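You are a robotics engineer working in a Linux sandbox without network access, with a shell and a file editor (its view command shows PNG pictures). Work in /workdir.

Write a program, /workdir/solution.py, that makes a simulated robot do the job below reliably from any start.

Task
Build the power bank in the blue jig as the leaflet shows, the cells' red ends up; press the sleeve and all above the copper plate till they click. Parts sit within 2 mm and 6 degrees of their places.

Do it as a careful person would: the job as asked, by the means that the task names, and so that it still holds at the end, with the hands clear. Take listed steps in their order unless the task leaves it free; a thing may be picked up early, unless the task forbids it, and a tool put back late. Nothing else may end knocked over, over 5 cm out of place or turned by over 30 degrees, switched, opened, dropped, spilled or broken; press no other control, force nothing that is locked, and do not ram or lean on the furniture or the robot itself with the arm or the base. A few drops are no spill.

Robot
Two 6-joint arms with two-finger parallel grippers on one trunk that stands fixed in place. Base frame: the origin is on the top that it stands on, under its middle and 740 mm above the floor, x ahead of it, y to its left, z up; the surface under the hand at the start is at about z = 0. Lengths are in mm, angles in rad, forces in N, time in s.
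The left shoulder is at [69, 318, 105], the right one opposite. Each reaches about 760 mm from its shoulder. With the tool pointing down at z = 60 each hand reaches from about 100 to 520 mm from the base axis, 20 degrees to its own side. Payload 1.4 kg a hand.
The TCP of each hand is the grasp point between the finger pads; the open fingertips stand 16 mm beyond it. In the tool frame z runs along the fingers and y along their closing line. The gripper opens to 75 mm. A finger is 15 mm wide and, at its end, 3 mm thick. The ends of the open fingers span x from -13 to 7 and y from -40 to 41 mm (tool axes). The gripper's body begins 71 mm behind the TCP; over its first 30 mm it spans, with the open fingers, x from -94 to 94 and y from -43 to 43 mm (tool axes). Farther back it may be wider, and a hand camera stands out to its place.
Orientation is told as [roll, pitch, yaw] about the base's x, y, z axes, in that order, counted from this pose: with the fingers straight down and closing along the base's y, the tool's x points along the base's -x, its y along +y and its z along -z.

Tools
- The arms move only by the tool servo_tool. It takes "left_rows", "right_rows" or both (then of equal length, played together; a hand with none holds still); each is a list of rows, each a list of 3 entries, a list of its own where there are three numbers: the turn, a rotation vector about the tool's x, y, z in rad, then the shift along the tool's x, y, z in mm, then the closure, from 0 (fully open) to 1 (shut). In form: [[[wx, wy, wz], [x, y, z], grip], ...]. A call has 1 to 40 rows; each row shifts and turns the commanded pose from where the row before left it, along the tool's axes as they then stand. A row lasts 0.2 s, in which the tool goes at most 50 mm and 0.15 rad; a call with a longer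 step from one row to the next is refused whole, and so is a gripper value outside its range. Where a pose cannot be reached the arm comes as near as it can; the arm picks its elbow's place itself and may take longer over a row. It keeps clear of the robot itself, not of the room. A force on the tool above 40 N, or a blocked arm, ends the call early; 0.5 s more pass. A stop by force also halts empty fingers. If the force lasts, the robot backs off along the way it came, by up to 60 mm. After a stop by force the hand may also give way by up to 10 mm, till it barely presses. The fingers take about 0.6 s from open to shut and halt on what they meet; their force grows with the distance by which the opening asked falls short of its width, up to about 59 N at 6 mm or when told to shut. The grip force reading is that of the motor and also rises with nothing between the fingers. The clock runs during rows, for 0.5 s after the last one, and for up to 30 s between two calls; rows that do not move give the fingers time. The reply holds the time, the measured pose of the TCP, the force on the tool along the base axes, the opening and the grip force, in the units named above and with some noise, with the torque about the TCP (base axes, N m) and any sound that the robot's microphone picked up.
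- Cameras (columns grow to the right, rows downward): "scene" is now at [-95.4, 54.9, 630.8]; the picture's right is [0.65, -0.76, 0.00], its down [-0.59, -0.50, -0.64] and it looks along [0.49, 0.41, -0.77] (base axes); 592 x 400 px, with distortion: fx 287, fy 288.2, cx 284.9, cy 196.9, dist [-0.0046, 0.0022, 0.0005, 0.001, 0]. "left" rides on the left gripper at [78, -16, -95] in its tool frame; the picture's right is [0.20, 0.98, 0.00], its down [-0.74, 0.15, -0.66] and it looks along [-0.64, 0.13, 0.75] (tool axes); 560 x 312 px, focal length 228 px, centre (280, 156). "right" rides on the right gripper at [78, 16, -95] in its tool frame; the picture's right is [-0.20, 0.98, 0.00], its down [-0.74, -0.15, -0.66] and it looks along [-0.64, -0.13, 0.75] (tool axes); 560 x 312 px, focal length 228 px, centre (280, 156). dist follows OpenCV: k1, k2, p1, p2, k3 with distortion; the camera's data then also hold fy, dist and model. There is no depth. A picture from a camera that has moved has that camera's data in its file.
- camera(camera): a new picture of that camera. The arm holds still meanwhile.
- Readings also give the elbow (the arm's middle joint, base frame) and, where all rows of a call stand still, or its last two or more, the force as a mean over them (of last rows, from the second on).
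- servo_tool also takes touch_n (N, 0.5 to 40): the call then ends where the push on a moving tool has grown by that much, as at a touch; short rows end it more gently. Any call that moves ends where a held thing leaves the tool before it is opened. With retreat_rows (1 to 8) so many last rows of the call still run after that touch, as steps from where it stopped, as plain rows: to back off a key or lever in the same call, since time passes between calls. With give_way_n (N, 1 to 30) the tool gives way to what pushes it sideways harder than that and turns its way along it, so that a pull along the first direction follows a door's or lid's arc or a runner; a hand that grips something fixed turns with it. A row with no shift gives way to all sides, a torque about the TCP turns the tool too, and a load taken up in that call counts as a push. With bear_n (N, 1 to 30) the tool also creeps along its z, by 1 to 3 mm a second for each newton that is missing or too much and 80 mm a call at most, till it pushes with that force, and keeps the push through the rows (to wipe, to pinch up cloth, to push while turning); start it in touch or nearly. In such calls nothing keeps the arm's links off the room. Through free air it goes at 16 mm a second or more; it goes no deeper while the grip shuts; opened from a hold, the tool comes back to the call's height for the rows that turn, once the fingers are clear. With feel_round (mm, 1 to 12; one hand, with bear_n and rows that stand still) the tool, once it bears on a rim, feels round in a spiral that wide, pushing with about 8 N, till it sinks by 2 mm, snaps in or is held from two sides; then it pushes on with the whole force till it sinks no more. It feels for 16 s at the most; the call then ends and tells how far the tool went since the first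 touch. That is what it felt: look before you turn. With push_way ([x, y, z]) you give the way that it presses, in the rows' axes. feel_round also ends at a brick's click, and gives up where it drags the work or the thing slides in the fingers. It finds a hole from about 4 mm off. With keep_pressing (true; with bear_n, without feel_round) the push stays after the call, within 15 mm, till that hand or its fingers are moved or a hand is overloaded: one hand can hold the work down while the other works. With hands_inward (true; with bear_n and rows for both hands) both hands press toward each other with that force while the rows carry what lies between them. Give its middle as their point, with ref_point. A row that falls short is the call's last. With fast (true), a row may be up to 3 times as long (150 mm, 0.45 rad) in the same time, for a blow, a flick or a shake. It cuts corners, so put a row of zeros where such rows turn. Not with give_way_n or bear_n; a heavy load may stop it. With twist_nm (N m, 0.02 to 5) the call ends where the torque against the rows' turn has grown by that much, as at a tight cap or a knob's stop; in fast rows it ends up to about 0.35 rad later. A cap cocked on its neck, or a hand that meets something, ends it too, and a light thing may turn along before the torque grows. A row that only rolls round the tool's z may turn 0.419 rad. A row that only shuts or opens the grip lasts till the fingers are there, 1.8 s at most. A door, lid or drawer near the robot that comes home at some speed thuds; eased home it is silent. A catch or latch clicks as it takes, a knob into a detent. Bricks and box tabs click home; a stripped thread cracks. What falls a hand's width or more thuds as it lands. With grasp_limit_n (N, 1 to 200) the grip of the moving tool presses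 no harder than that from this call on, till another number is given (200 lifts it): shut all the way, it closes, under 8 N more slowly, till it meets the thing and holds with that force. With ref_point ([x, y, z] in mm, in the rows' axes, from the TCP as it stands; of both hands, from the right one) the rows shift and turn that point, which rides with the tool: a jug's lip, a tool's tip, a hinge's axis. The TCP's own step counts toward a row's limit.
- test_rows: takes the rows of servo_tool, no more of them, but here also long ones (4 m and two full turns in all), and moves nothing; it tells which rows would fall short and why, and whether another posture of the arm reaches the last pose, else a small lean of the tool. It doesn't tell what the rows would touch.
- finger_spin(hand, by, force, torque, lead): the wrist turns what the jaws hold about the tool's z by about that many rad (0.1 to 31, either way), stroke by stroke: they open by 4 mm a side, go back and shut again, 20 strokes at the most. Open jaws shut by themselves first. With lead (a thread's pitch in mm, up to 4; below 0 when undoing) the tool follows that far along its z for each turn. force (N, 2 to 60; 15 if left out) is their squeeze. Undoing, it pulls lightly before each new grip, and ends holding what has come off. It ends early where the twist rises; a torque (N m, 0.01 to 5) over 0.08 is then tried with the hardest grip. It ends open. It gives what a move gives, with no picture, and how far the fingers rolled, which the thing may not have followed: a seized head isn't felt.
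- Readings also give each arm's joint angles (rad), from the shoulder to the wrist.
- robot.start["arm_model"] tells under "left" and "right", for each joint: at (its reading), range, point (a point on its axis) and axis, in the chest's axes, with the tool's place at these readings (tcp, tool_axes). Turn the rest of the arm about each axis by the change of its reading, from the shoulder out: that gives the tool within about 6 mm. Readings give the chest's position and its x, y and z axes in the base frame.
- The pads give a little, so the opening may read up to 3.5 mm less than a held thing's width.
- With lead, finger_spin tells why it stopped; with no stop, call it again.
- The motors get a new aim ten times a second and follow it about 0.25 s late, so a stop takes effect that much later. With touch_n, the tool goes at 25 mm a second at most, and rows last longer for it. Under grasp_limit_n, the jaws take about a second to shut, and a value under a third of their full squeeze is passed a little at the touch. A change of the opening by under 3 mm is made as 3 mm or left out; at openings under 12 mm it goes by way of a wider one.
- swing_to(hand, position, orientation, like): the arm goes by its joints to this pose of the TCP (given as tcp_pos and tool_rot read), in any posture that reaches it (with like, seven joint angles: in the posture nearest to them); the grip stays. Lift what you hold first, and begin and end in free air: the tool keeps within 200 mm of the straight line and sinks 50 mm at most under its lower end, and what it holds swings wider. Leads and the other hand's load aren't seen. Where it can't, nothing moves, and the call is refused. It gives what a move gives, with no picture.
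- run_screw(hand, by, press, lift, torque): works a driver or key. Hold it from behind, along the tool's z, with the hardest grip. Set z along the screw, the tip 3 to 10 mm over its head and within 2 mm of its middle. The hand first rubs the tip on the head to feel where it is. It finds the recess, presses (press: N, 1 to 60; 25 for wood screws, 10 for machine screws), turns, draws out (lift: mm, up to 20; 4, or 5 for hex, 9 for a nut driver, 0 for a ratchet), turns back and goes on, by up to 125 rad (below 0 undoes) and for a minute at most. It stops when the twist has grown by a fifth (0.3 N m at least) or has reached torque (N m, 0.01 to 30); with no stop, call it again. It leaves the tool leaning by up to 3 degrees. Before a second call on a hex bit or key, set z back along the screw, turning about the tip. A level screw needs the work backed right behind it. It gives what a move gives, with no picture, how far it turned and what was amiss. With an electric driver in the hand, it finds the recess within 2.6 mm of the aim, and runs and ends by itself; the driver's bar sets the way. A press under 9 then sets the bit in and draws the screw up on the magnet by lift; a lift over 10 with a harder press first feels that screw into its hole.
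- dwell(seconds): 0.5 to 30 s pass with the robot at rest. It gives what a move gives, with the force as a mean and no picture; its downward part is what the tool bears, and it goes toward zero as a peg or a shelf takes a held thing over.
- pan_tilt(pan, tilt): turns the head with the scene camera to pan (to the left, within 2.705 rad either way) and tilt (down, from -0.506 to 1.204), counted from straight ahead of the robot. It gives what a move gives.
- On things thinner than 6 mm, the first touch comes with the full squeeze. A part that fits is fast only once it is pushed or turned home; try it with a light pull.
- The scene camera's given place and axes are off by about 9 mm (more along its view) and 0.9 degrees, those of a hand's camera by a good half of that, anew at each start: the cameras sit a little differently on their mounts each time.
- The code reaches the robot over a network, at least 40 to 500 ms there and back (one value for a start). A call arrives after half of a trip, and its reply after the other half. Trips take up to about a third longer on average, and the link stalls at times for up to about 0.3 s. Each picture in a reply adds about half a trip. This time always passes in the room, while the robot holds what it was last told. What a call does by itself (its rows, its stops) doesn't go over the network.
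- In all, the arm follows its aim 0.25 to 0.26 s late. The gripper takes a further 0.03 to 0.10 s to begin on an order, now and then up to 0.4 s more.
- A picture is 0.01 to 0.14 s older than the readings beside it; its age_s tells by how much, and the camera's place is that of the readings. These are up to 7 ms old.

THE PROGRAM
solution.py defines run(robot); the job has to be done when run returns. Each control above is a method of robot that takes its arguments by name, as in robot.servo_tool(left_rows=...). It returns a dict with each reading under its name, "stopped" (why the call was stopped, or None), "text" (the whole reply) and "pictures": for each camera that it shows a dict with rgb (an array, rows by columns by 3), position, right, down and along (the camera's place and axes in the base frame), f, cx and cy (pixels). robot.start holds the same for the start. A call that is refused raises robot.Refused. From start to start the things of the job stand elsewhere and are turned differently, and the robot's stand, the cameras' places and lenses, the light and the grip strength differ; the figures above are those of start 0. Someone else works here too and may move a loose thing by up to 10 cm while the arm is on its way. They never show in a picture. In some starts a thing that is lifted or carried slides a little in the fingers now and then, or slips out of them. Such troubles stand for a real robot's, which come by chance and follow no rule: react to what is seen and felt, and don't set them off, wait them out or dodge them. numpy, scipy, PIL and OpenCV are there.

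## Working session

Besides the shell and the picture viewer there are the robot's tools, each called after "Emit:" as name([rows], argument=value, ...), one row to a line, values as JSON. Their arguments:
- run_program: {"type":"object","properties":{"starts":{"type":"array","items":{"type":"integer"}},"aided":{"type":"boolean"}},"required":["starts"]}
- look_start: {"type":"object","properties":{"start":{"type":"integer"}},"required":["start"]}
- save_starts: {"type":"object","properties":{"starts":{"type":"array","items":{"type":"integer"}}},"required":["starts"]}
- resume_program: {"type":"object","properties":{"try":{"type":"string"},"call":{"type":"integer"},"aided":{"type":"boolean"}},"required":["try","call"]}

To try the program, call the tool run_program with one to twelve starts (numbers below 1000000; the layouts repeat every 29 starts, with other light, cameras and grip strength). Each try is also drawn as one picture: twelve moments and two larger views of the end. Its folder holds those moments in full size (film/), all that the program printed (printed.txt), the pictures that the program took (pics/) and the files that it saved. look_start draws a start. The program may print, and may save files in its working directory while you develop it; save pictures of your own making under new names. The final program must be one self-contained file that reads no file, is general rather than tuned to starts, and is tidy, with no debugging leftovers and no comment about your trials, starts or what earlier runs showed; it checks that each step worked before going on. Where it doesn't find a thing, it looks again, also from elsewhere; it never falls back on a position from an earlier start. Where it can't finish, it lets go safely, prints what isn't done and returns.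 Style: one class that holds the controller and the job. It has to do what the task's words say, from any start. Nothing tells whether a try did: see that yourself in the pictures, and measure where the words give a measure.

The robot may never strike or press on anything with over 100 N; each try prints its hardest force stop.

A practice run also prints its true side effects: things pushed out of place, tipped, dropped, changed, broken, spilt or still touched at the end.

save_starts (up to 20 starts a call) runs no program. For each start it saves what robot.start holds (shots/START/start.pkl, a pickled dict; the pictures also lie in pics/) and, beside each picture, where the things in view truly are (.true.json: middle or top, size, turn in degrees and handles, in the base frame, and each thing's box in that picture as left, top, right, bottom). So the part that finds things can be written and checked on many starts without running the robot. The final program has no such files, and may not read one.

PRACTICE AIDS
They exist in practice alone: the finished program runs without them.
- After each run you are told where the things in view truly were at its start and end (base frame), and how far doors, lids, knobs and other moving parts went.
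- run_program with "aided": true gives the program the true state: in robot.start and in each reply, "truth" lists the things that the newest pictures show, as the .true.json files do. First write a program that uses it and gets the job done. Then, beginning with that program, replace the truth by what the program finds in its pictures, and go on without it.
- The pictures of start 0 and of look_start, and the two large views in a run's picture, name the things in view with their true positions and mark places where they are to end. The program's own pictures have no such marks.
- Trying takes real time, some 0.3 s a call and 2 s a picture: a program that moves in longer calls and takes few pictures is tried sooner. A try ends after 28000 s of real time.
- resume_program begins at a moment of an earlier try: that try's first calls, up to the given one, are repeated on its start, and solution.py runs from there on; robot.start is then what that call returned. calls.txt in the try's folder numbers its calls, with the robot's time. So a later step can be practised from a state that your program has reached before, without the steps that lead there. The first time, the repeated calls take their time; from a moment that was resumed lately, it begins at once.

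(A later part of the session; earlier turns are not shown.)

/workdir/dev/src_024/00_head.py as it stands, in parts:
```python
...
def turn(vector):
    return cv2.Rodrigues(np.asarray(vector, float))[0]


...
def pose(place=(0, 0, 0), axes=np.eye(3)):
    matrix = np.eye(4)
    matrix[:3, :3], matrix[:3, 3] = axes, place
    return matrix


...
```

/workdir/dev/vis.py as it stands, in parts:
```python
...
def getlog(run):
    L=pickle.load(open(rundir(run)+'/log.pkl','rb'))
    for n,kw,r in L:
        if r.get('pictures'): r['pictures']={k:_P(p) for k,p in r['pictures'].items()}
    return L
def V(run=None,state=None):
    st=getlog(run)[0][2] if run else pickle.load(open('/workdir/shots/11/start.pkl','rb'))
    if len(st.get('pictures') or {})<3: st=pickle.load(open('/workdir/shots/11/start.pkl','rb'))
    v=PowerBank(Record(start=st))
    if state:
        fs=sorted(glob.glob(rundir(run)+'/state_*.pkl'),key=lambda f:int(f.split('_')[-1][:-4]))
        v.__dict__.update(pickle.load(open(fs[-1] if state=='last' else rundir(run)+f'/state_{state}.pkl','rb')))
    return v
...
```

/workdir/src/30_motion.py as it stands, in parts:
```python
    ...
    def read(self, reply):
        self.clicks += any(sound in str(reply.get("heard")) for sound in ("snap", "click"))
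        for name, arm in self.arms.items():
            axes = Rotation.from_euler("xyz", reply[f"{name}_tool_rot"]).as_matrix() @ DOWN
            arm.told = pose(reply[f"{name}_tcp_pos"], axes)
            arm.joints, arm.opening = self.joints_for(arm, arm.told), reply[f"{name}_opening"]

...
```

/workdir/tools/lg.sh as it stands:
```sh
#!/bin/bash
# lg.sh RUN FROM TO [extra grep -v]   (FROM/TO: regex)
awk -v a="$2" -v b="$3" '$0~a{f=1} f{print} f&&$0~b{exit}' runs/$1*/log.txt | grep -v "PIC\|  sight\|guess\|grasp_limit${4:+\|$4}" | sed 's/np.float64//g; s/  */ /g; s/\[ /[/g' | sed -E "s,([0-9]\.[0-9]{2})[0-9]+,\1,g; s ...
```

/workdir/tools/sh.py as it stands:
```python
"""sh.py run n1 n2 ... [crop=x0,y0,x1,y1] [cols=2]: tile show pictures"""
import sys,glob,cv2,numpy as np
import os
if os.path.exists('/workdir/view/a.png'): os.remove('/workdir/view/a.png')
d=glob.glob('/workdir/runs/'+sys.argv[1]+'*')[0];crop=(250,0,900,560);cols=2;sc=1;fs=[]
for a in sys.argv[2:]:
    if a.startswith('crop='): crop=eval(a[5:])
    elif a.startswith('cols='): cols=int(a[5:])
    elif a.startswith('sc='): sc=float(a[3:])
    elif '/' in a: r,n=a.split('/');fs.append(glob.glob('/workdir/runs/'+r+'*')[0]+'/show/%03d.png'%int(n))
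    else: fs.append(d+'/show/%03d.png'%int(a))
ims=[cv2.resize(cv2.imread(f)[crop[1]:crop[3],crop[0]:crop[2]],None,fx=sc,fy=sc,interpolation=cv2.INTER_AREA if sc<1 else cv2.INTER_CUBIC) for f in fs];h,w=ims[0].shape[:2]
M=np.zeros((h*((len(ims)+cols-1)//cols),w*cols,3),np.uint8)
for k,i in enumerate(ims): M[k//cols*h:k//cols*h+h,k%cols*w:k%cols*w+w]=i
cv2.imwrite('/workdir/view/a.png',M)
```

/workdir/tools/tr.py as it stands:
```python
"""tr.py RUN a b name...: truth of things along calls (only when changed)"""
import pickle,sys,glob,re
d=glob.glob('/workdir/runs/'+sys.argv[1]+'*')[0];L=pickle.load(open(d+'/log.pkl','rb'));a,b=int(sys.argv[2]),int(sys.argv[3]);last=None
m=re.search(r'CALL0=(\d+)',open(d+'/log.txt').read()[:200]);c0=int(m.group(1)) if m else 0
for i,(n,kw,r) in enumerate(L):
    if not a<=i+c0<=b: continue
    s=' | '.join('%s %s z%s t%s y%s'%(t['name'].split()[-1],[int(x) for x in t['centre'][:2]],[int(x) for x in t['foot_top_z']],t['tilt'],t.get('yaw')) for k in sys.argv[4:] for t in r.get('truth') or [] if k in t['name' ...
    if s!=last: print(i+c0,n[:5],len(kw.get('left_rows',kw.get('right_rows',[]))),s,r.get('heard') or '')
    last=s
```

```bash
cd /workdir && python tools/tr.py 028_start75 382 387 frame sleeve | cut -c1-120; python - <<'EOF'
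exec(open('/workdir/dev/vis.py').read())
L=getlog('028_start75')
for i in range(382,386):
    n,kw,r=L[i];print(i,n,r.get('left_tcp_pos'),r.get('left_tool_rot'),r.get('stopped'),r.get('heard'))
rows=L[384][1]['left_rows'];v=V('028_start75');v.read(L[383][2]);p=v.arms['left'].told
for w,s,g in rows:
    p=p@pose(s,turn(w));print(p[:3,3].round(),end=' ')
EOF
grep "MARK" runs/028_start75/log.txt | sed -n '22,26p' | cut -c1-40
```

```text
382 servo 1 frame [260,11] z[16,91] t0 y-90 | sleeve [449,155] z[0,65] t0 y-79 
383 servo 10 frame [260,11] z[16,91] t0 y-90 | sleeve [447,155] z[88,153] t0 y-79 
384 servo 9 frame [218,10] z[19,87] t70 y-90 | sleeve [258,4] z[91,156] t0 y-90 
385 camer 0 frame [204,10] z[5,69] t106 y-91 | sleeve [258,4] z[91,156] t0 y-90 
386 servo 6 frame [204,10] z[4,69] t106 y-91 | sleeve [256,9] z[68,135] t2 y-90 
382 servo_tool [453.4, 151.7, 59.8] [0.043, -0.149, -1.489] None None
383 servo_tool [451.7, 152.6, 147.2] [0.042, -0.147, -1.49] None None
384 servo_tool [262.0, -0.8, 156.9] [0.03, -0.159, -1.691] None None
385 camera None None None None
[450. 152. 158.] [450. 152. 158.] [428. 121. 159.] [400.  90. 159.] [369.  62. 160.] [337.  39. 160.] [303.  19. 160.] [267.   3. 160.] [262.   1. 160.] == MARK 330 built cell cpu 98 wall 1056 
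== MARK 343 lost cpu 101 wall 1083 rss 3
== MARK 366 aimed cell cpu 107 wall 1136
== MARK 373 built cell cpu 107 wall 1164
== MARK 387 aimed sleeve cpu 109 wall 11
```

```bash
cd /workdir && F="stack\|explore\|rub\|aimed\|NEW\|stands"; echo == 64; W=170 tools/lg.sh 028_start64 "built bottom" "XXX" "$F" | head -24; echo == 47;  W=150 tools/lg.sh 028_start47 "built top" "XXX" "stack\|rub\|aimed" | awk '!/explore/||++n<3' | head -20
```

```text
== 64
== MARK 163 built bottom cap cpu 95 wall 526 rss 352
PLAN spring plate left 6.29 [184.74 9.25 17.08] [0. 0. -1.] 62
 spot spring plate 0.84 1.0 [-0.21 -0.06 0.13 0.22 -0.34 1.33]
 spot spring plate 0.62 1.0 [-0.31 -0.05 -0. -0.54 -1.1 1.76]
 land [0.47 -0.73 2.13]
 land [0.07 -0.64 2.04]
 land [-0.03 -0.93 1.63]
 land [-0.33 0.36 -0.96]
 load spring plate 0.58 304 [0.41 -1.35 -0.06 1.05 0.09 -1.16] wide 0.59 301 [0.42 -1.26 -0.08 1.34 0.01 -1.81]
 load spring plate 0.58 304 [0.24 -1.39 -0.14 1.15 0.15 -1.26] wide 0.59 304 [0.19 -1.36 -0.17 1.42 0.08 -1.89]
 touch [-0.12 -0.01 -1.2 3.37]
 down 6.1 11.66
 AGAIN spring plate
 load spring plate 0.58 304 [0.32 -1.2 -0.15 1.19 0.15 -1.32] wide 0.59 302 [0.34 -1.15 -0.17 1.48 0.05 -2. ]
 touch [0.04 1.32 -0.42 3.71]
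 down 6.1 11.79
 AGAIN spring plate
 load spring plate 0.58 305 [0.34 -1.21 -0.11 1.15 0.15 -1.25] wide 0.59 302 [0.36 -1.17 -0.13 1.42 0.07 -1.9 ]
 touch [-0.19 0.73 -1.03 4.06]
 down 6.1 11.66
 AGAIN spring plate
 load spring plate 0.58 305 [0.37 -1.2 -0.13 1.14 0.17 -1.22] wide 0.58 304 [0.37 -1.13 -0.13 1.4 0.08 -1.79]
 touch [0.33 0.78 0.51 3.87]
 down 6.1 12.26
== 47
== MARK 681 built top cap cpu 131 wall 1969 rss 256
explore right 52.04 147.09 ['port cover'] [('port cover', 0.03), ('port cover', 0.06), ('port cover', 0.13)]
explore right 46.16 129.81 ['port cover'] [('port cover', 0.03), ('port cover', 0.13)]
SHIFT port cover [220.68 -96.36 14.59] None
== MARK 690 end cpu 136 wall 1998 rss 257
```

```bash
cd /workdir && python tools/tr.py 028_start64 163 260 spring | awk 'NR<30&&NR%2' | cut -c1-70; grep "MARK\|PLAN\|SHIFT\|LOST\|NOWAY\|MISSED\|GONE\|BLOCK\|NOT\|ABAN" runs/028_start64/log.txt | grep -v aimed | awk '/built bottom/{f=1} f' | cut -c1-70 | head -16; grep -n "port cover" runs/028_start47/log.txt | grep -v "guess\|explore" | cut -c1-150 | head -20;  python tools/tr.py 028_start47 0 700 port | head -4
```

```text
163 camer 0 plate [184,11] z[16,21] t0 y-89 
175 servo 8 plate [185,7] z[82,88] t1 y-88 
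178 servo 6 plate [258,209] z[28,35] t2 y-90 
180 servo 5 plate [259,209] z[26,32] t1 y-90 
183 servo 16 plate [266,208] z[26,33] t2 y-90 
185 servo 2 plate [265,208] z[27,34] t1 y-90 
188 servo 5 plate [260,209] z[26,32] t1 y-90 
190 servo 2 plate [270,207] z[28,33] t1 y-90 
193 servo 5 plate [259,209] z[26,33] t2 y-91 
195 servo 3 plate [259,209] z[35,42] t1 y-91 
198 servo 16 plate [264,211] z[26,34] t2 y-90 
200 servo 3 plate [261,211] z[35,41] t2 y-90 
202 servo 5 plate [260,210] z[29,36] t1 y-89 
206 servo 5 plate [260,210] z[29,35] t1 y-91 
208 servo 3 plate [259,210] z[36,42] t1 y-92 
== MARK 163 built bottom cap cpu 95 wall 526 rss 352
PLAN spring plate left 6.29 [184.74   9.25  17.08] [ 0.  0. -1.] 62
PLAN spring plate left 6.29 [183.52   7.9   18.95] [ 0.  0. -1.] 62
PLAN spring plate left 6.29 [180.82   5.31  20.24] [ 0.  0. -1.] 62
PLAN spring plate left 6.31 [183.46   3.21  20.33] [ 0.  0. -1.] 62
PLAN spring plate left 6.32 [181.   -0.7  20.5] [ 0.  0. -1.] 62
PLAN spring plate left 6.31 [178.76  -1.73  20.17] [ 0.  0. -1.] 62
PLAN spring plate left 6.32 [175.57  -4.7   20.67] [ 0.  0. -1.] 62
PLAN spring plate left 6.32 [173.43  -6.91  20.42] [ 0.  0. -1.] 62
PLAN spring plate left 6.31 [171.8   -7.69  20.37] [ 0.  0. -1.] 62
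PLAN spring plate left 6.3 [166.81 -10.3   20.27] [ 0.  0. -1.] 62
  GONE spring plate
  MISSED spring plate 61.9
PLAN spring plate left 10.49 [170.43  -9.88  17.67] [ 0.28  0.   -0.96
PLAN spring plate left 10.47 [165.16 -11.67  19.8 ] [ 0.28  0.   -0.96
  GONE spring plate
109:  NEW port cover 30 0.43 [376.27  60.34  -1.18] 1.0 []
110:  NEW port cover 31 0.35 [374.12  52.02   4.44] 1.0 []
162:  sight port cover 30 0.2 0.52 0.07 0.32 [ 0.63  6.15  3.9  -0.34]
184:  sight port cover 30 0.7 1.0 0.7 0.64 [ 0.54 -0.39  8.11 -1.53]
202:  sight port cover 30 0.55 1.0 0.55 0.86 [ 0.1  -2.37 -1.35 -0.87]
233:  sight port cover 30 0.04 0.02 0.0 0.68 [-0.99  0.71 -1.38 -0.67]
241:  sight port cover 30 0.46 1.0 0.46 1.0 [-0.9  -2.81  4.01 -0.89]
399:[('jig', [262.0, -91.0, 7.0], 1.0), ('foot', [60.0, 300.0, 2.0], 1.0), ('foot', [60.0, -300.0, 2.0], 1.0), ('cell frame', [422.0, 52.0, 37.0], 1.0
412:  sight port cover 30 0.62 1.0 0.62 0.66 [-0.53  5.96  0.43  0.22]
492:  sight port cover 30 0.0 0.94 0.0 0.0 [0. 0. 0. 0.]
509:  sight port cover 30 0.08 0.55 0.03 1.0 [-0.39  2.63  3.26 -0.41]
516:  NEW port cover 89 0.18 [461.24 172.43  20.02] 1.0 []
523:  sight port cover 30 0.0 0.8 0.0 0.0 [-0.49 -3.39 -0.33 -0.23]
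526:  sight port cover 89 0.0 0.8 0.0 0.0 [0. 0. 0. 0.]
584:  sight port cover 30 0.01 0.0 0.0 1.0 [-0.05  0.28  0.11  0.19]
637:  sight port cover 30 0.01 0.0 0.0 1.0 [-0.03  0.03 -0.3  -0.06]
666:  sight port cover 30 0.01 0.0 0.0 0.5 [ 0.07  1.05 -1.11  0.15]
670:  sight port cover 89 0.0 0.8 0.0 0.0 [0. 0. 0. 0.]
725:  sight port cover 89 0.03 0.02 0.0 0.48 [0.04 0.87 0.48 0.3 ]
750:  sight port cover 89 0.09 0.09 0.0 0.52 [ 0.06 -1.42  2.62 -0.72]
0 start 0  
66 camer 0 cover [407,-368] z[16,24] t0 y-111 
69 camer 0  
181 camer 0 cover [407,-368] z[16,24] t0 y-111 
```

```bash
cd /workdir && W=150 tools/lg.sh 028_start64 "surveyed" "built bottom" "stack\|explore\|rub\|aimed\|land\|load" | head -24; ls runs/028_start64/show | head -8 | xargs; python tools/sh.py 028_start64 $(ls runs/028_start64/show | head -4 | sed 's/.png//; s/^0*//') crop=380,170,780,450 cols=4 sc=0.8
```

```text
== MARK 115 surveyed cpu 76 wall 414 rss 372
SHIFT indicator [349.6 197.8 4.41] ('left', (13.50), ([120. , 117.21, 0. ]), (1.0), ([0., 0., -1.]))
 stands [(0.05, 1.0), (0.04, 0.8), (0.03, 0.9), (0.05, 1.0), (0.05, 1.0), (0.19, 0.8), (0.04, 0.8), (0.04, 1.0), (0.04, 1.0)]
 spot indicator 0.3 1.0 [-0.55 -1.09 -0.91 1.09 -0.21 0.52]
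 spot indicator 0.09 1.0 [1.06 1.25 -0.12 -0.92 -1.37 -0.29]
 GONE indicator
 MISSED indicator 37.0
PLAN bottom cap left 16.92 [355.5 193.87 -0.6 ] [0. 0. -1.] 22
 NEW indicator 99 0.16 [351.48 194.38 8.55] 0.82 []
 spot bottom cap 0.52 0.92 [-0.05 -0.03 -0.19 -0.05 -0.85 0.04]
 BLOCKED
 MISSED bottom cap 22.0
SHIFT indicator [353.68 191.75 3.63] ('left', (18.53), ([120. , 117.21, 0. ]), (1.0), ([-0.28, 0. , -0.96]))
 stands [(0.19, 1.0), (0.1, 0.8), (0.27, 0.8), (0.12, 0.8), (0.27, 0.8), (0.22, 1.0), (0.19, 1.0), (0.11, 0.8), (0.15, 0.8)]
 end 0.99 0.54
 RIVAL
 MISSED indicator 31.0
SHIFT indicator [346.98 193.91 3.25] ('left', (18.82), ([120. , 117.21, 0. ]), (1.0), ([-0.14, 0. , -0.99]))
 NEW button 104 0.28 [445.66 55.99 3.99] 0.0 [('button', 52)]
 stands [(0.07, 1.0), (0.19, 0.6), (0.18, 0.9), (0.2, 0.6), (0.01, 0.4), (0.01, 0.1), (0.08, 0.9)]
 spot indicator 0.0 0.5 [1.49 2.66 -32.91 7.98 -2.74 -1.03]
 GONE indicator
 MISSED indicator 31.0
PLAN bottom cap left 17.73 [355.49 193.9 -0.66] [0. 0. -1.] 22
120.png 122.png 127.png 139.png 143.png 145.png 151.png 153.png
```

View /workdir/view/a.png

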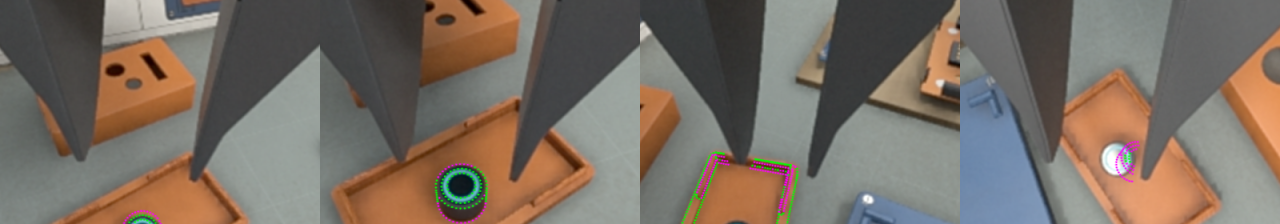

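```bash
cd /workdir && wc -l src/* && cat src/00_head.py src/05_shapes.py src/08_class.py src/10_arms.py
```

```text
   108 src/00_head.py
   140 src/05_shapes.py
    22 src/08_class.py
   173 src/10_arms.py
   369 src/20_vision.py
   246 src/30_motion.py
   455 src/40_survey.py
   205 src/45_plan.py
   485 src/50_hands.py
    74 src/60_job.py
     3 src/90_run.py
  2280 total
"""Builds the power bank in the blue jig, as its leaflet shows.

The arms' readings are some degrees off, so the program first calibrates each arm on
pictures of the jig. From then on it finds every part by fitting a model of its edges
to the hand camera's picture, and guides part and seat together by the same means.
Lengths are in mm, angles in rad, poses are 4 x 4 matrices in the base frame.
"""
import itertools
from types import SimpleNamespace as Record

import cv2
import numpy as np
from scipy.spatial.transform import Rotation

X, Y, Z = np.eye(3)
DOWN = np.diag([-1.0, 1.0, -1.0])
SIDE = {"left": -1, "right": 1}
JOINT_LOW = np.array([-2.583, -1.535, 0.035, -1.535, 0.035, -2.059])
JOINT_HIGH = np.array([3.019, 2.059, 3.054, 1.535, 3.106, 2.059])
LINKS = np.array([[20, 0, 0], [0, 0, 264], [-60, 0, 245], [0, 0, 74], [0, 0, 0], [44, 0, 166.35]])
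# An arm's errors: six joint offsets, four joints' sag under the hand, the whole arm's shift,
# the camera's turn and the camera's shift.
ERRORS = 19
ERROR_MEAN = np.r_[np.zeros(6), np.radians([0.12, 0, 0.5, 0.5]), np.zeros(9)]
ERROR_SPREAD = np.r_[np.radians([1.5, 1.5, 1.5, 3, 2.5, 2.5, 0.1, 0.1, 0.15, 0.25]), 13, 10, 8,
                     np.radians([0.5] * 3), 5, 5, 5]
JOINT_PLAY = np.radians([0.11, 0.08, 0.08, 0.1, 0.1, 0.1])
PARK = np.array([0, -0.45, 1.05, 1.3, 1.57, 0])
CRUISE = 80  # above every loose thing
FRICTION = np.radians(0.2)  # by which a joint trails its command
STIFFNESS = np.array([80, 80, 80, 10, 10, 10]) * 1000  # N mm to the rad


def turn(vector):
    return cv2.Rodrigues(np.asarray(vector, float))[0]


def turn_of(matrix):
    return Rotation.from_matrix(matrix[:3, :3]).as_rotvec()


def pose(place=(0, 0, 0), axes=np.eye(3)):
    matrix = np.eye(4)
    matrix[:3, :3], matrix[:3, 3] = axes, place
    return matrix


def flat(x, y, z=0.0, yaw=0.0):
    return pose((x, y, z), turn(Z * yaw))


def raised(matrix, height):
    return pose(Z * height) @ matrix


def inverse(matrix):
    return pose(-matrix[:3, :3].T @ matrix[:3, 3], matrix[:3, :3].T)


def carry(matrix, points):
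    return np.asarray(points) @ matrix[:3, :3].T + matrix[:3, 3]


def nudge(matrix, twist):
    """Turns a pose about its own origin by twist[:3] and shifts it by twist[3:]."""
    return pose(matrix[:3, 3] + twist[3:], turn(twist[:3]) @ matrix[:3, :3])


def gap(first, second):
    """The twist that nudges the first pose onto the second."""
    return np.r_[turn_of(second[:3, :3] @ first[:3, :3].T), second[:3, 3] - first[:3, 3]]


def yaw_of(matrix):
    return np.arctan2(matrix[1, 0], matrix[0, 0])


def wrap(angle, period=2 * np.pi):
    return (angle + period / 2) % period - period / 2


def norm(vectors):
    return np.sqrt(np.einsum("...i,...i", vectors, vectors, dtype=float))


def unit(vectors):
    return vectors / (norm(vectors)[..., None] + 1e-12)


def spread(tilt, yaw, across, height):
    """Covariance of a twist, from standard deviations in degrees and mm."""
    return np.diag(np.r_[np.radians([tilt, tilt, yaw]), across, across, height] ** 2)


def block(colour, length, width, low, high, x=0.0, y=0.0, corner=0.0, kind="solid"):
    """One layer of a shape: a rounded rectangle that is solid, a hole or only a mark."""
    return Record(colour=colour, length=length, width=width, low=low, high=high, x=x, y=y,
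                  corner=corner, kind=kind)


def disc(colour, diameter, low, high, x=0.0, y=0.0, kind="solid"):
    return block(colour, diameter, diameter, low, high, x, y, diameter / 2, kind)


def mirrored(x, y):
    return sorted({(a * x, b * y) for a in (-1, 1) for b in (-1, 1)})


# Colours as ranges of log(red / green), log(blue / green) and log brightness against the table.
COLOURS = {
    "blue": ((-0.75, -0.13), (0.10, 0.60), (-1.5, 0.7)),
    "print": ((-0.60, -0.06), (0.04, 0.45), (-1.5, 0.7)),
    "orange": ((0.42, 1.30), (-1.30, -0.33), (-1.5, 0.6)),
    "copper": ((0.31, 1.00), (-0.90, -0.28), (-1.2, 0.6)),
    "green": ((-1.80, -0.22), (-0.65, -0.08), (-1.6, 0.5)),
    "red": ((0.45, 1.80), (-0.60, 0.25), (-2.2, 0.5)),
    "cyan": ((-1.20, -0.20), (-0.02, 0.30), (-0.6, 1.0)),
    "glass": ((-1.10, 0.15), (-0.15, 0.40), (-3.0, 0.1)),
    "black": ((-0.15, 0.22), (-0.22, 0.20), (-3.0, -0.55)),
    "grey": ((-0.05, 0.07), (-0.07, 0.08), (-1.4, 0.6)),
    "white": ((-0.08, 0.15), (-0.18, 0.08), (0.25, 1.5)),
    "steel": ((-0.12, 0.20), (-0.22, 0.12), (-0.8, 1.5)),
    "yellow": ((-0.05, 0.35), (-1.20, -0.25), (-0.6, 1.5)),
    "slate": ((-0.12, 0.10), (-0.12, 0.15), (-2.0, -0.1)),
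    "wood": ((0.10, 0.32), (-0.48, -0.18), (-1.0, 0.6)),
    "paper": ((0.0, 0.14), (-0.18, 0.0), (0.15, 1.5)),
    "glint": ((-0.30, 0.20), (-0.60, 0.25), (0.22, 3.0)),
    "finger": ((-0.20, 0.35), (-0.30, 0.20), (-3.0, -0.40)),
}
# The least tint, the sum of the first two, of colours that differ from others by little else.
TINTS = {"red": 0.25, "grey": -0.035, "paper": -0.05, "white": -0.075, "glint": -0.085}
COLOUR_TABLE = np.array([ranges + ((TINTS.get(name, -9), 9),) for name, ranges in COLOURS.items()], np.float32)
NEUTRAL = ("black", "grey", "white", "glint")
GRID = 4  # cells of a height map to the mm
SPACING = 1.6  # between the samples of an edge
SURE = 0.5  # the proof that settles a thing
LEAFLET_LEAN = 0.52
BLEED = 0.25  # pixels by which blur may swell or shrink an outline
EDGE = 0.07  # the contrast at which an edge counts by half

# A finger's sections from the tip up: z, front x, back x, inner and outer y from the pad's plane.
FINGER = np.array([[16, 7, -4.9, 0, 2.8], [-10.5, 6.9, -28.2, 0.7, 7.6], [-42, 7, -57.3, 3, 20.6],
                   [-60, 7.5, -90, 3.5, 24], [-71, 8, -94, 3.5, 24]])
HEEL = (-94, -46)  # back x and z of a finger's carriage
TIP = np.array([1.0, 0, 17])  # midway between the fingertips
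# Balls that cover the rest of the hand: centre in the tool frame and radius.
PALM = np.array([(x, y, -88, 20) for x in (-74, -42, -10) for y in (-42, -14, 14, 42)]
                + [(78, -14, -95, 19), (78, 14, -95, 19), (40, 0, -110, 22), (0, 0, -120, 25),
                   (-44, 0, -125, 40), (-44, 0, -166, 42)])

# What the robot keeps apart by itself: balls in the left hand, balls in a finger from its pad's plane,
# and rods (two ends and a radius) for the mast, the arms' posts and their feet.
GUARD_HAND = np.array([(88, -20, -108, 11), (-55, 0, -86, 42)])
GUARD_FINGER = np.array([(5, 3.5, 10, -1), (-10, -3.5, -11, 14), (-84, 14.5, -58, 9), (-50, 6.5, -55, 17),
                         (-3, 12.5, -55, 12)])
GUARD_RODS = np.array([(15, 0, 46, -150, 0, 503, 23), (15, 0, 24, -9, 0, 73, 44)]
                      + [(60, y, 65, 60, y, 117, 41) for y in (-300, 300)]
                      + [(x, y - 84, 40, x, y + 84, 40, 31) for x in (47, 73) for y in (-300, 300)], float)

# Each shape stands on z = 0 with its length along x.
SHAPES = {
    "jig": [block("blue", 134.5, 78.0, 0, 10.5, corner=5.0)]
    + [block("blue", 16.0, 4.4, 10.5, 13.5, x, y) for x, y in mirrored(47.1, 31.2)]
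    + [block("blue", 4.4, 16.0, 10.5, 13.5, x, y) for x, y in mirrored(53.1, 25.1)]
    + [disc("steel", 5.4, 11.7, 11.7, x, y, "mark") for x, y in mirrored(62.2, 33.2)],
    "bottom cap": [block("orange", 100, 56, 0, 6.0, corner=3.8),
                   block("orange", 90.0, 46.0, 2.3, 6.0, kind="hole")]
    + [block("orange", 2.2, 47.0, 6.0, 10.2, x, y) for x, y in mirrored(46.1, 0)]
    + [block("orange", 28.0, 2.2, 6.0, 10.2, x, y) for x, y in mirrored(31.0, 24.1)],
    "spring plate": [block("white", 89.0, 45.0, 0, 1.0, corner=2)]
    + [disc("steel", 11.0, 1.5, 1.5, x, y, "mark") for x, y in mirrored(10.8, 10.8) + mirrored(32.4, 10.8)],
    "cell frame": [block("black", 89.0, 45.3, 0, 38.0, corner=1.3)]
    + [disc("black", 19.1, 0, 38.0, x, y, "hole") for x, y in mirrored(10.8, 10.8) + mirrored(32.4, 10.8)]
    + [disc("black", 4.8, 38.0, 74, x, y) for x, y in mirrored(21.6, 0)],
    "cell": [disc("green", 17.8, 0, 65), disc("red", 13.7, 65, 65, kind="mark"),
             disc("steel", 8.0, 65, 65, kind="mark")],
    "sleeve": [block("grey", 100, 56, 0, 62.0, corner=3.9), block("grey", 94.4, 50.4, 62.0, 65.0),
               block("grey", 90.5, 46.5, 0, 65.0, kind="hole")],
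    "copper plate": [block("copper", 88.7, 44.7, 0, 1.3, corner=1), block("black", 24.0, 19.9, 1.3, 7.0)]
    + [disc("copper", 5.5, 0, 1.3, x, y, "hole") for x, y in mirrored(21.6, 0)]
    + [disc("steel", 6.9, 1.3, 1.3, x, y, "mark") for x, y in mirrored(32.4, 10.8)]
    + [block("black", 5.4, 20.0, 1.3, 7.0, x, y) for x, y in mirrored(37.8, 0)]
    + [block("black", 2.3, 20.0, 1.3, 9.0, x, y) for x, y in mirrored(42.0, 0)]
    + [block("black", 8.0, 2.3, 1.3, 9.0, x, y) for x, y in mirrored(32.1, 21.5)],
    "board": [block("print", 80, 40, 0, 1.6, corner=2)]
    + [block("steel", size + wall, size + wall, 1.6, 4.0, x, y, kind=kind)
       for size, x, y in ((21.3, -25.1, 0), (14.3, 5.1, 8.1), (11.3, 11.1, -10.0))
       for wall, kind in ((1.7, "solid"), (0, "hole"))]
    + [block("steel", 5.3, 12.8, 1.6, 10.0, 30.7, y) for y in (-8.0, 8.0)]
    + [block("black", 4.0, 11.5, 10.0, 10.0, 30.7, y, kind="mark") for y in (-8.0, 8.0)],
    "top cap": [block("orange", 100, 56, 0, 25.0, corner=3.8),
                disc("orange", 22.0, 23, 25.0, -25.1, 0, "hole"),
                disc("orange", 14.9, 23, 25.0, 5.1, 8.2, "hole"),
                disc("orange", 11.9, 23, 25.0, 11.1, -9.9, "hole"),
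                block("orange", 8.1, 31.2, 23, 25.0, 30.8, 0, kind="hole")],
    "port cover": [block("black", 13.0, 35.0, 5.5, 8.0, corner=3.0), block("black", 7.4, 30.4, 0, 5.5)],
    "indicator": [disc("black", 20.0, 0, 12.0), disc("cyan", 15.6, 12.0, 12.0, kind="mark"),
                  disc("glass", 11.2, 12.0, 12.0, kind="mark")],
    "torch": [disc("steel", 13.0, 0, 12.0), disc("yellow", 7.0, 12.0, 12.0, kind="mark")],
    "button": [disc("red", 9.7, 0, 13.6)],
    "rack": [block("wood", 180.0, 88.0, 0, 20.0)]
    + [disc("wood", 20.1, 2, 20.0, x, y, "hole") for x, y in mirrored(23.0, 23.0) + mirrored(69.0, 23.0)],
    "tray": [block("wood", 180.0, 220.0, 0, 8.0)],
    "next tray": [block("wood", 150.0, 220.0, 0, 8.0)],
    "foot": [block("slate", 70.0, 200.0, 0, 3.0, corner=6.0)]
    + [disc("slate", 6.2, 0, 3.0, x, y, "hole") for x, y in mirrored(20, 50) + mirrored(20, 90)],
    "post": [disc("finger", 84, 0, 400)],
}


def kind_of(turns, level, cues, width, tip, on, seat, entry, click=False):
    """What the job needs to know of a part.

    turns: in how many ways round it fits (0: any); level: the height at which it is kept;
    cues: colour, height and size of the patches that give it away;
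    width: across which it is held; tip: the fingertips' height on it;
    on, seat: the part that guides it and its place on that; entry: how deep it is guided."""
    return Record(turns=turns, level=level, cues=cues, width=width, tip=tip, on=on, seat=seat,
                  entry=entry, click=click)


# The parts in the order of the leaflet.
PARTS = {
    "bottom cap": kind_of(2, 0, [("orange", 4, 75)], 56, 1.5, "jig", (0, 0, 12.0), 3.5),
    "spring plate": kind_of(2, 16, [("white", 1, 62)], 45, -1.2, "bottom cap", (0, 0, 2.6), 7.6),
    "cell frame": kind_of(2, 0, [("black", 25, 80)], 45.3, 20, "bottom cap", (0, 0, 3.7), 6.5),
    "cell": kind_of(0, 0, [("red", 65, 9), ("green", 32, 30)], 18.3, 53, "cell frame", (0, 0, 4.0), 34.0),
    "sleeve": kind_of(2, 0, [("grey", 35, 85)], 56, 40, "bottom cap", (0, 0, 6.0), 4.2, True),
    "copper plate": kind_of(2, 16, [("copper", 1, 50)], 44.7, -1.5, "cell frame", (0, 0, 69.4), 5.6),
    "board": kind_of(1, 16, [("blue", 2, 45)], 40, -2.5, "copper plate", (0, 0, 7.0), 2.4, True),
    "button": kind_of(0, 0, [("red", 7, 12)], 10, 5, "board", (11.1, -10, 1.6), 2.4, True),
    "torch": kind_of(0, 0, [("glint", 12, 10)], 13, 4.5, "board", (5.1, 8.1, 1.6), 2.4, True),
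    "indicator": kind_of(0, 0, [("cyan", 12, 9), ("black", 7, 18)], 20, 4.5, "board", (-25.1, 0, 1.6), 2.4, True),
    "top cap": kind_of(1, 0, [("orange", 18, 80)], 56, 9, "sleeve", (0, 0, 62.0), 3.6, True),
    "port cover": kind_of(2, 16, [("black", 7, 22)], 13, 4.3, "top cap", (30.8, 0, 19.5), 5.5, True),
}
HOLES = [(x, y, 0) for x in (-32.4, -10.8, 10.8, 32.4) for y in (10.8, -10.8)]  # of the cell frame
BEARERS = ("jig", "bottom cap", "rack", "tray", "foot")  # on which small parts may lie
MARKS = {"torch": (0, -1), "indicator": (-1, 0)}  # how the tones on a top differ from those at its rim
GRIP = 55
LIGHT = 2.5  # the force with which a part is rubbed on its seat
RUBS = ((2, 6, 8), (8, 9, 8), (8, 7, 6), (6, 5, 4), (4, 2, 0))  # radii of the turns, call by call
YAW_TRIALS = np.radians([0, 0.6, -0.6, 0, 1.2, -1.2])
PUSHES = (7, 13, 19, 24, 28, 31, 33, 33)
RAISING = {48: 2, 53: 1, 58: 0, 63: 0, 68: 1}  # tilts from a lying part's axis, and what speaks against them
PLAN_LIMIT = 80


class PowerBank:
    """The controller of both arms and the job that they do."""

    def __init__(self, robot):
        self.robot = robot
        self.chance = np.random.default_rng(0)
        self.models = {name: self.model_of(layers) for name, layers in SHAPES.items()}
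        self.skin = self.finger_points()
        self.arms = {name: Record(name=name, base=np.array([60.0, -300 * side, 0]), errors=ERROR_MEAN.copy(),
                                  slot=ERRORS * (side > 0), sag=np.zeros(6), slack=np.zeros(6),
                                  grip=0.0, held=None, last=None, studied=False)
                     for name, side in SIDE.items()}
        self.casts, self.views, self.sightings, self.things, self.walls = {}, [], [], [], []
        self.count, self.jig, self.doubt = 0, None, np.diag(np.tile(ERROR_SPREAD, 2) ** 2)
        self.busy, self.table, self.interest = None, np.zeros((0, 3)), np.zeros(0)
        self.stack, self.failures, self.clicks = [], [], 0
        self.dropped, self.button_tried = set(), False
        self.read(robot.start)
        for name, arm in self.arms.items():
            self.lose_track(arm)
            arm.mount = inverse(arm.told) @ self.view_of(name, robot.start["pictures"][name]).told

    # ------------------------------------------------------------------ arms

    @staticmethod
    def chain(arm, joints):
        """Where an arm's joints are, their axes, and the pose of its tool."""
        side = SIDE[arm.name]
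        place, axes, points, ways = np.array([60.0, -300 * side, 105]), np.eye(3), [], []
        for angle, axis, link in zip(joints - (0, 0, 0, 0, np.pi / 2, 0),
                                     (side * Z, Y, Y, Y, side * X, side * Z), LINKS):
            points.append(place)
            ways.append(axes @ axis)
            axes = axes @ turn(axis * angle)
            place = place + axes @ link
        return np.array(points), np.array(ways), pose(place, axes)

    @staticmethod
    def joints_for(arm, tool):
        """The joint angles that put an ideal arm's tool at a pose; None if it is too far."""
        side = SIDE[arm.name]
        wrist = tool[:3, 3] - tool[:3, :3] @ LINKS[5] - (60, -300 * side, 105)
        heading = np.arctan2(wrist[1], wrist[0])
        axes = turn(-Z * heading) @ tool[:3, :3]
        pitch = np.arctan2(axes[0, 2], axes[2, 2]) % (2 * np.pi)
        out, up = norm(wrist[:2]) - 20 - 74 * np.sin(pitch), wrist[2] - 74 * np.cos(pitch)
        upper, fore = norm(LINKS[1:3])
        cosine = (out ** 2 + up ** 2 - upper ** 2 - fore ** 2) / (2 * upper * fore)
        if abs(cosine) > 1:
            return None
        bend = np.arccos(cosine)
        shoulder = np.arctan2(out, up) - np.arctan2(fore * np.sin(bend), upper + fore * cosine)
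        elbow = bend + np.arctan2(60, 245)
        return np.array([side * heading, shoulder, elbow, pitch - shoulder - elbow,
                         np.pi / 2 - side * np.arcsin(axes[1, 2]), side * np.arctan2(axes[1, 0], axes[1, 1])])

    def loads(self, arm, joints):
        """The levers, in dm, with which the hand's weight pulls on the second to fifth joint."""
        points, ways, tool = self.chain(arm, joints)
        return (np.cross(carry(tool, (-19, 0, -100)) - points, -Z) * ways).sum(1)[1:5] / 100

    def errors_at(self, arm, joints):
        return arm.errors[:6] + np.r_[0, arm.errors[6:10] * self.loads(arm, joints), 0]

    def true_chain(self, arm, joints):
        """The joints' places and axes and the tool's pose as they truly are at these readings."""
        points, ways, tool = self.chain(arm, joints + self.errors_at(arm, joints))
        return points + arm.errors[10:13], ways, pose(arm.errors[10:13]) @ tool

    def tool_at(self, arm, joints):
        return self.true_chain(arm, joints)[2]

    def guard(self, arm, joints, opening):
        """The room that is left, at some readings, before the robot would refuse to move for fear of its own body."""
        points, ways, tool = self.chain(arm, joints)
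        finger = GUARD_FINGER + (0, opening / 2, 0, 0)
        hand = np.vstack([GUARD_HAND * (1, -SIDE[arm.name], 1, 1), finger, finger * (1, -1, 1, 1)])
        centres, radii = np.vstack([points[3:5], carry(tool, hand[:, :3])]), np.r_[45, 35, hand[:, 3]]
        along = unit(points[2] - points[1])
        inward = np.cross(ways[1], along)
        upper = np.r_[points[1] - 10 * inward - 3 * along, points[1] - 36 * inward + 200 * along, 57]
        starts, ends, girths = np.split(np.vstack([upper, GUARD_RODS])[:, None], (3, 6), 2)
        shares = np.clip(((centres - starts) * (ends - starts)).sum(2) / norm(ends - starts) ** 2, 0, 1)
        rooms = norm(centres - starts - shares[..., None] * (ends - starts)) - radii - girths[..., 0]
        wrist_out = (points[4] - points[0]) @ np.cross(ways[1], Z)
        return min(rooms.min(), wrist_out - 25)

    def reach(self, arm, tool, margin=0.05, opening=None):
        """The readings at which the tool truly has this pose; None beyond the joints' range or too near the body."""
        true = self.joints_for(arm, pose(-arm.errors[10:13]) @ tool)
        if true is None or (true < JOINT_LOW).any() or (true > JOINT_HIGH).any():
            return None
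        joints = true - self.errors_at(arm, true - arm.errors[:6])
        within = min((joints - JOINT_LOW).min(), (JOINT_HIGH - joints).min()) > margin
        return joints if within and self.guard(arm, joints, opening or arm.opening) > 3.5 + 200 * margin else None

    @staticmethod
    def mount_of(arm):
        return nudge(arm.mount, arm.errors[13:])

    def place_view(self, view):
        """Gives a hand camera's view its pose by what is now known of the arm's errors."""
        arm = self.arms[view.camera]
        view.tool = self.tool_at(arm, view.joints)
        view.pose = view.tool @ self.mount_of(arm)

    def levers(self, arm, joints, origin):
        """The twist about an origin that each of the arm's errors gives to what its camera sees."""
        points, ways, tool = self.true_chain(arm, joints)
        by_joint = np.c_[ways, np.cross(ways, origin - points)]
        axes, eye = tool[:3, :3].T, carry(tool, self.mount_of(arm)[:3, 3])
        return np.vstack([by_joint, by_joint[1:5] * self.loads(arm, joints)[:, None], np.eye(6)[3:],
                          np.c_[axes, np.cross(axes, origin - eye)], np.c_[np.zeros((3, 3)), axes]]).T

    def play_in(self, arm, joints, origin):
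        """The covariance of what no calibration explains, as a twist about an origin."""
        levers = self.levers(arm, joints, origin)[:, :6] * JOINT_PLAY
        return levers @ levers.T + spread(0.1, 0.1, 0.3, 0.3)

    def doubt_in(self, view, thing):
        """The covariance of the twist from where a view should show a thing to where it does."""
        arm, origin = self.arms[view.camera], thing.pose[:3, 3]
        slopes, columns = self.levers(arm, view.joints, origin), arm.slot + np.arange(ERRORS)
        if thing.slot:
            slopes, columns = np.c_[slopes, -np.eye(6)[:, 2:]], np.r_[columns, thing.slot + np.arange(4)]
        own = spread(thing.wobble, 0.3, 0.3, 0.1) if thing.slot or thing.free < 1 else spread(thing.wobble, 5 + 4 * thing.wobble, 10 if thing.built else 2.5, thing.loft)
        return slopes @ self.doubt[np.ix_(columns, columns)] @ slopes.T + self.play_in(arm, view.joints, origin) + own

    def note(self, view, thing, found):
        """Keeps a fit of a thing at rest, or with None of the fingers, for the calibration."""
        doubt = np.linalg.inv(found.weight + np.linalg.inv(spread(30, 100, 100, 100)))
        doubt += spread(max(thing.wobble, 0.2), 0.2, 0.2, 0.2) if thing else spread(0.3, 0.3, 0.3, 0.5)
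        if not view.seen:
            self.sightings.append(Record(arm=self.arms[view.camera], joints=view.joints, seen=view.seen))
        view.seen.append(Record(thing=thing, local=inverse(view.pose) @ found.pose, weight=np.linalg.inv(doubt),
                                trust=1.0))

    def equations(self, sighting):
        """One picture's share of the normal equations, with the arm's play in it taken out."""
        arm = sighting.arm
        tool = self.tool_at(arm, sighting.joints)
        camera, levers = tool @ self.mount_of(arm), self.levers(arm, sighting.joints, tool[:3, 3])
        count = len(sighting.seen)
        slopes, misses = np.zeros((count, 6, 6 + ERRORS + 4 * count)), np.zeros((count, 6))
        columns = list(arm.slot + np.arange(ERRORS))
        for index, seen in enumerate(sighting.seen):
            place, shift = camera @ seen.local, np.eye(6)
            shift[3:, :3] = np.cross(place[:3, 3] - tool[:3, 3], np.eye(3))
            if seen.thing:
                slopes[index, :, :6 + ERRORS] = np.c_[shift, shift @ levers]
                slopes[index, 2:, 6 + ERRORS + 4 * index:][:, :4] = -np.eye(4)
            else:
                slopes[index, :, ERRORS:6 + ERRORS] = shift @ levers[:, -6:]
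            misses[index] = gap(place, seen.thing.pose if seen.thing else tool)
            columns += list((seen.thing.slot if seen.thing else 0) + np.arange(4))
        weights = np.array([seen.weight for seen in sighting.seen])
        weighed = slopes.transpose(0, 2, 1) @ weights * np.array([seen.trust for seen in sighting.seen])[:, None, None]
        normal, pull = (weighed @ slopes).sum(0), (weighed @ misses[..., None]).sum(0)[:, 0]
        play = np.linalg.inv(normal[:6, :6] + np.linalg.inv(self.play_in(arm, sighting.joints, tool[:3, 3])))
        for seen, rest, weight in zip(sighting.seen, misses - slopes[..., :6] @ play @ pull[:6], weights):
            seen.misfit = rest @ weight @ rest
        return (np.array(columns), normal[6:, 6:] - normal[6:, :6] @ play @ normal[:6, 6:],
                pull[6:] - normal[6:, :6] @ play @ pull[:6])

    def calibrate(self, rounds=2):
        """Finds the arms' errors and the things' places that best explain all sightings."""
        for sighting in self.sightings:
            sighting.seen[:] = [seen for seen in sighting.seen if not seen.thing or seen.thing.proof >= 0]
        self.sightings = [sighting for sighting in self.sightings if sighting.seen]
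        all_seen = [seen for sighting in self.sightings for seen in sighting.seen]
        things = list({seen.thing.number: seen.thing for seen in all_seen if seen.thing}.values())
        for thing in self.things:
            thing.slot = None
        for index, thing in enumerate(things):
            thing.slot = 2 * ERRORS + 4 * index
        prior = np.r_[ERROR_SPREAD, ERROR_SPREAD, np.ravel([(thing.free / 100, thing.free, thing.free, thing.loft) for thing in things])] ** -2.0
        back = inverse(self.jig.pose)
        for number in range(rounds):
            normal = np.diag(prior)
            pull = prior * np.r_[np.ravel([ERROR_MEAN - arm.errors for arm in self.arms.values()]),
                                 np.ravel([(0, 0, 0, thing.level - thing.pose[2, 3]) for thing in things])]
            for columns, own_normal, own_pull in map(self.equations, self.sightings):
                np.add.at(normal, np.ix_(columns, columns), own_normal)
                np.add.at(pull, columns, own_pull)
            self.doubt = np.linalg.inv(normal)
            step = self.doubt @ pull
            for arm in self.arms.values():
                arm.errors = arm.errors + step[arm.slot:][:ERRORS]
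            for thing in things:
                thing.pose = nudge(thing.pose, np.r_[0, 0, step[thing.slot:][:4]])
            for seen in all_seen if number else []:
                seen.trust = 1 / (1 + seen.misfit / 15)
        for thing in self.stack[1:]:
            thing.pose = self.jig.pose @ back @ thing.pose
```

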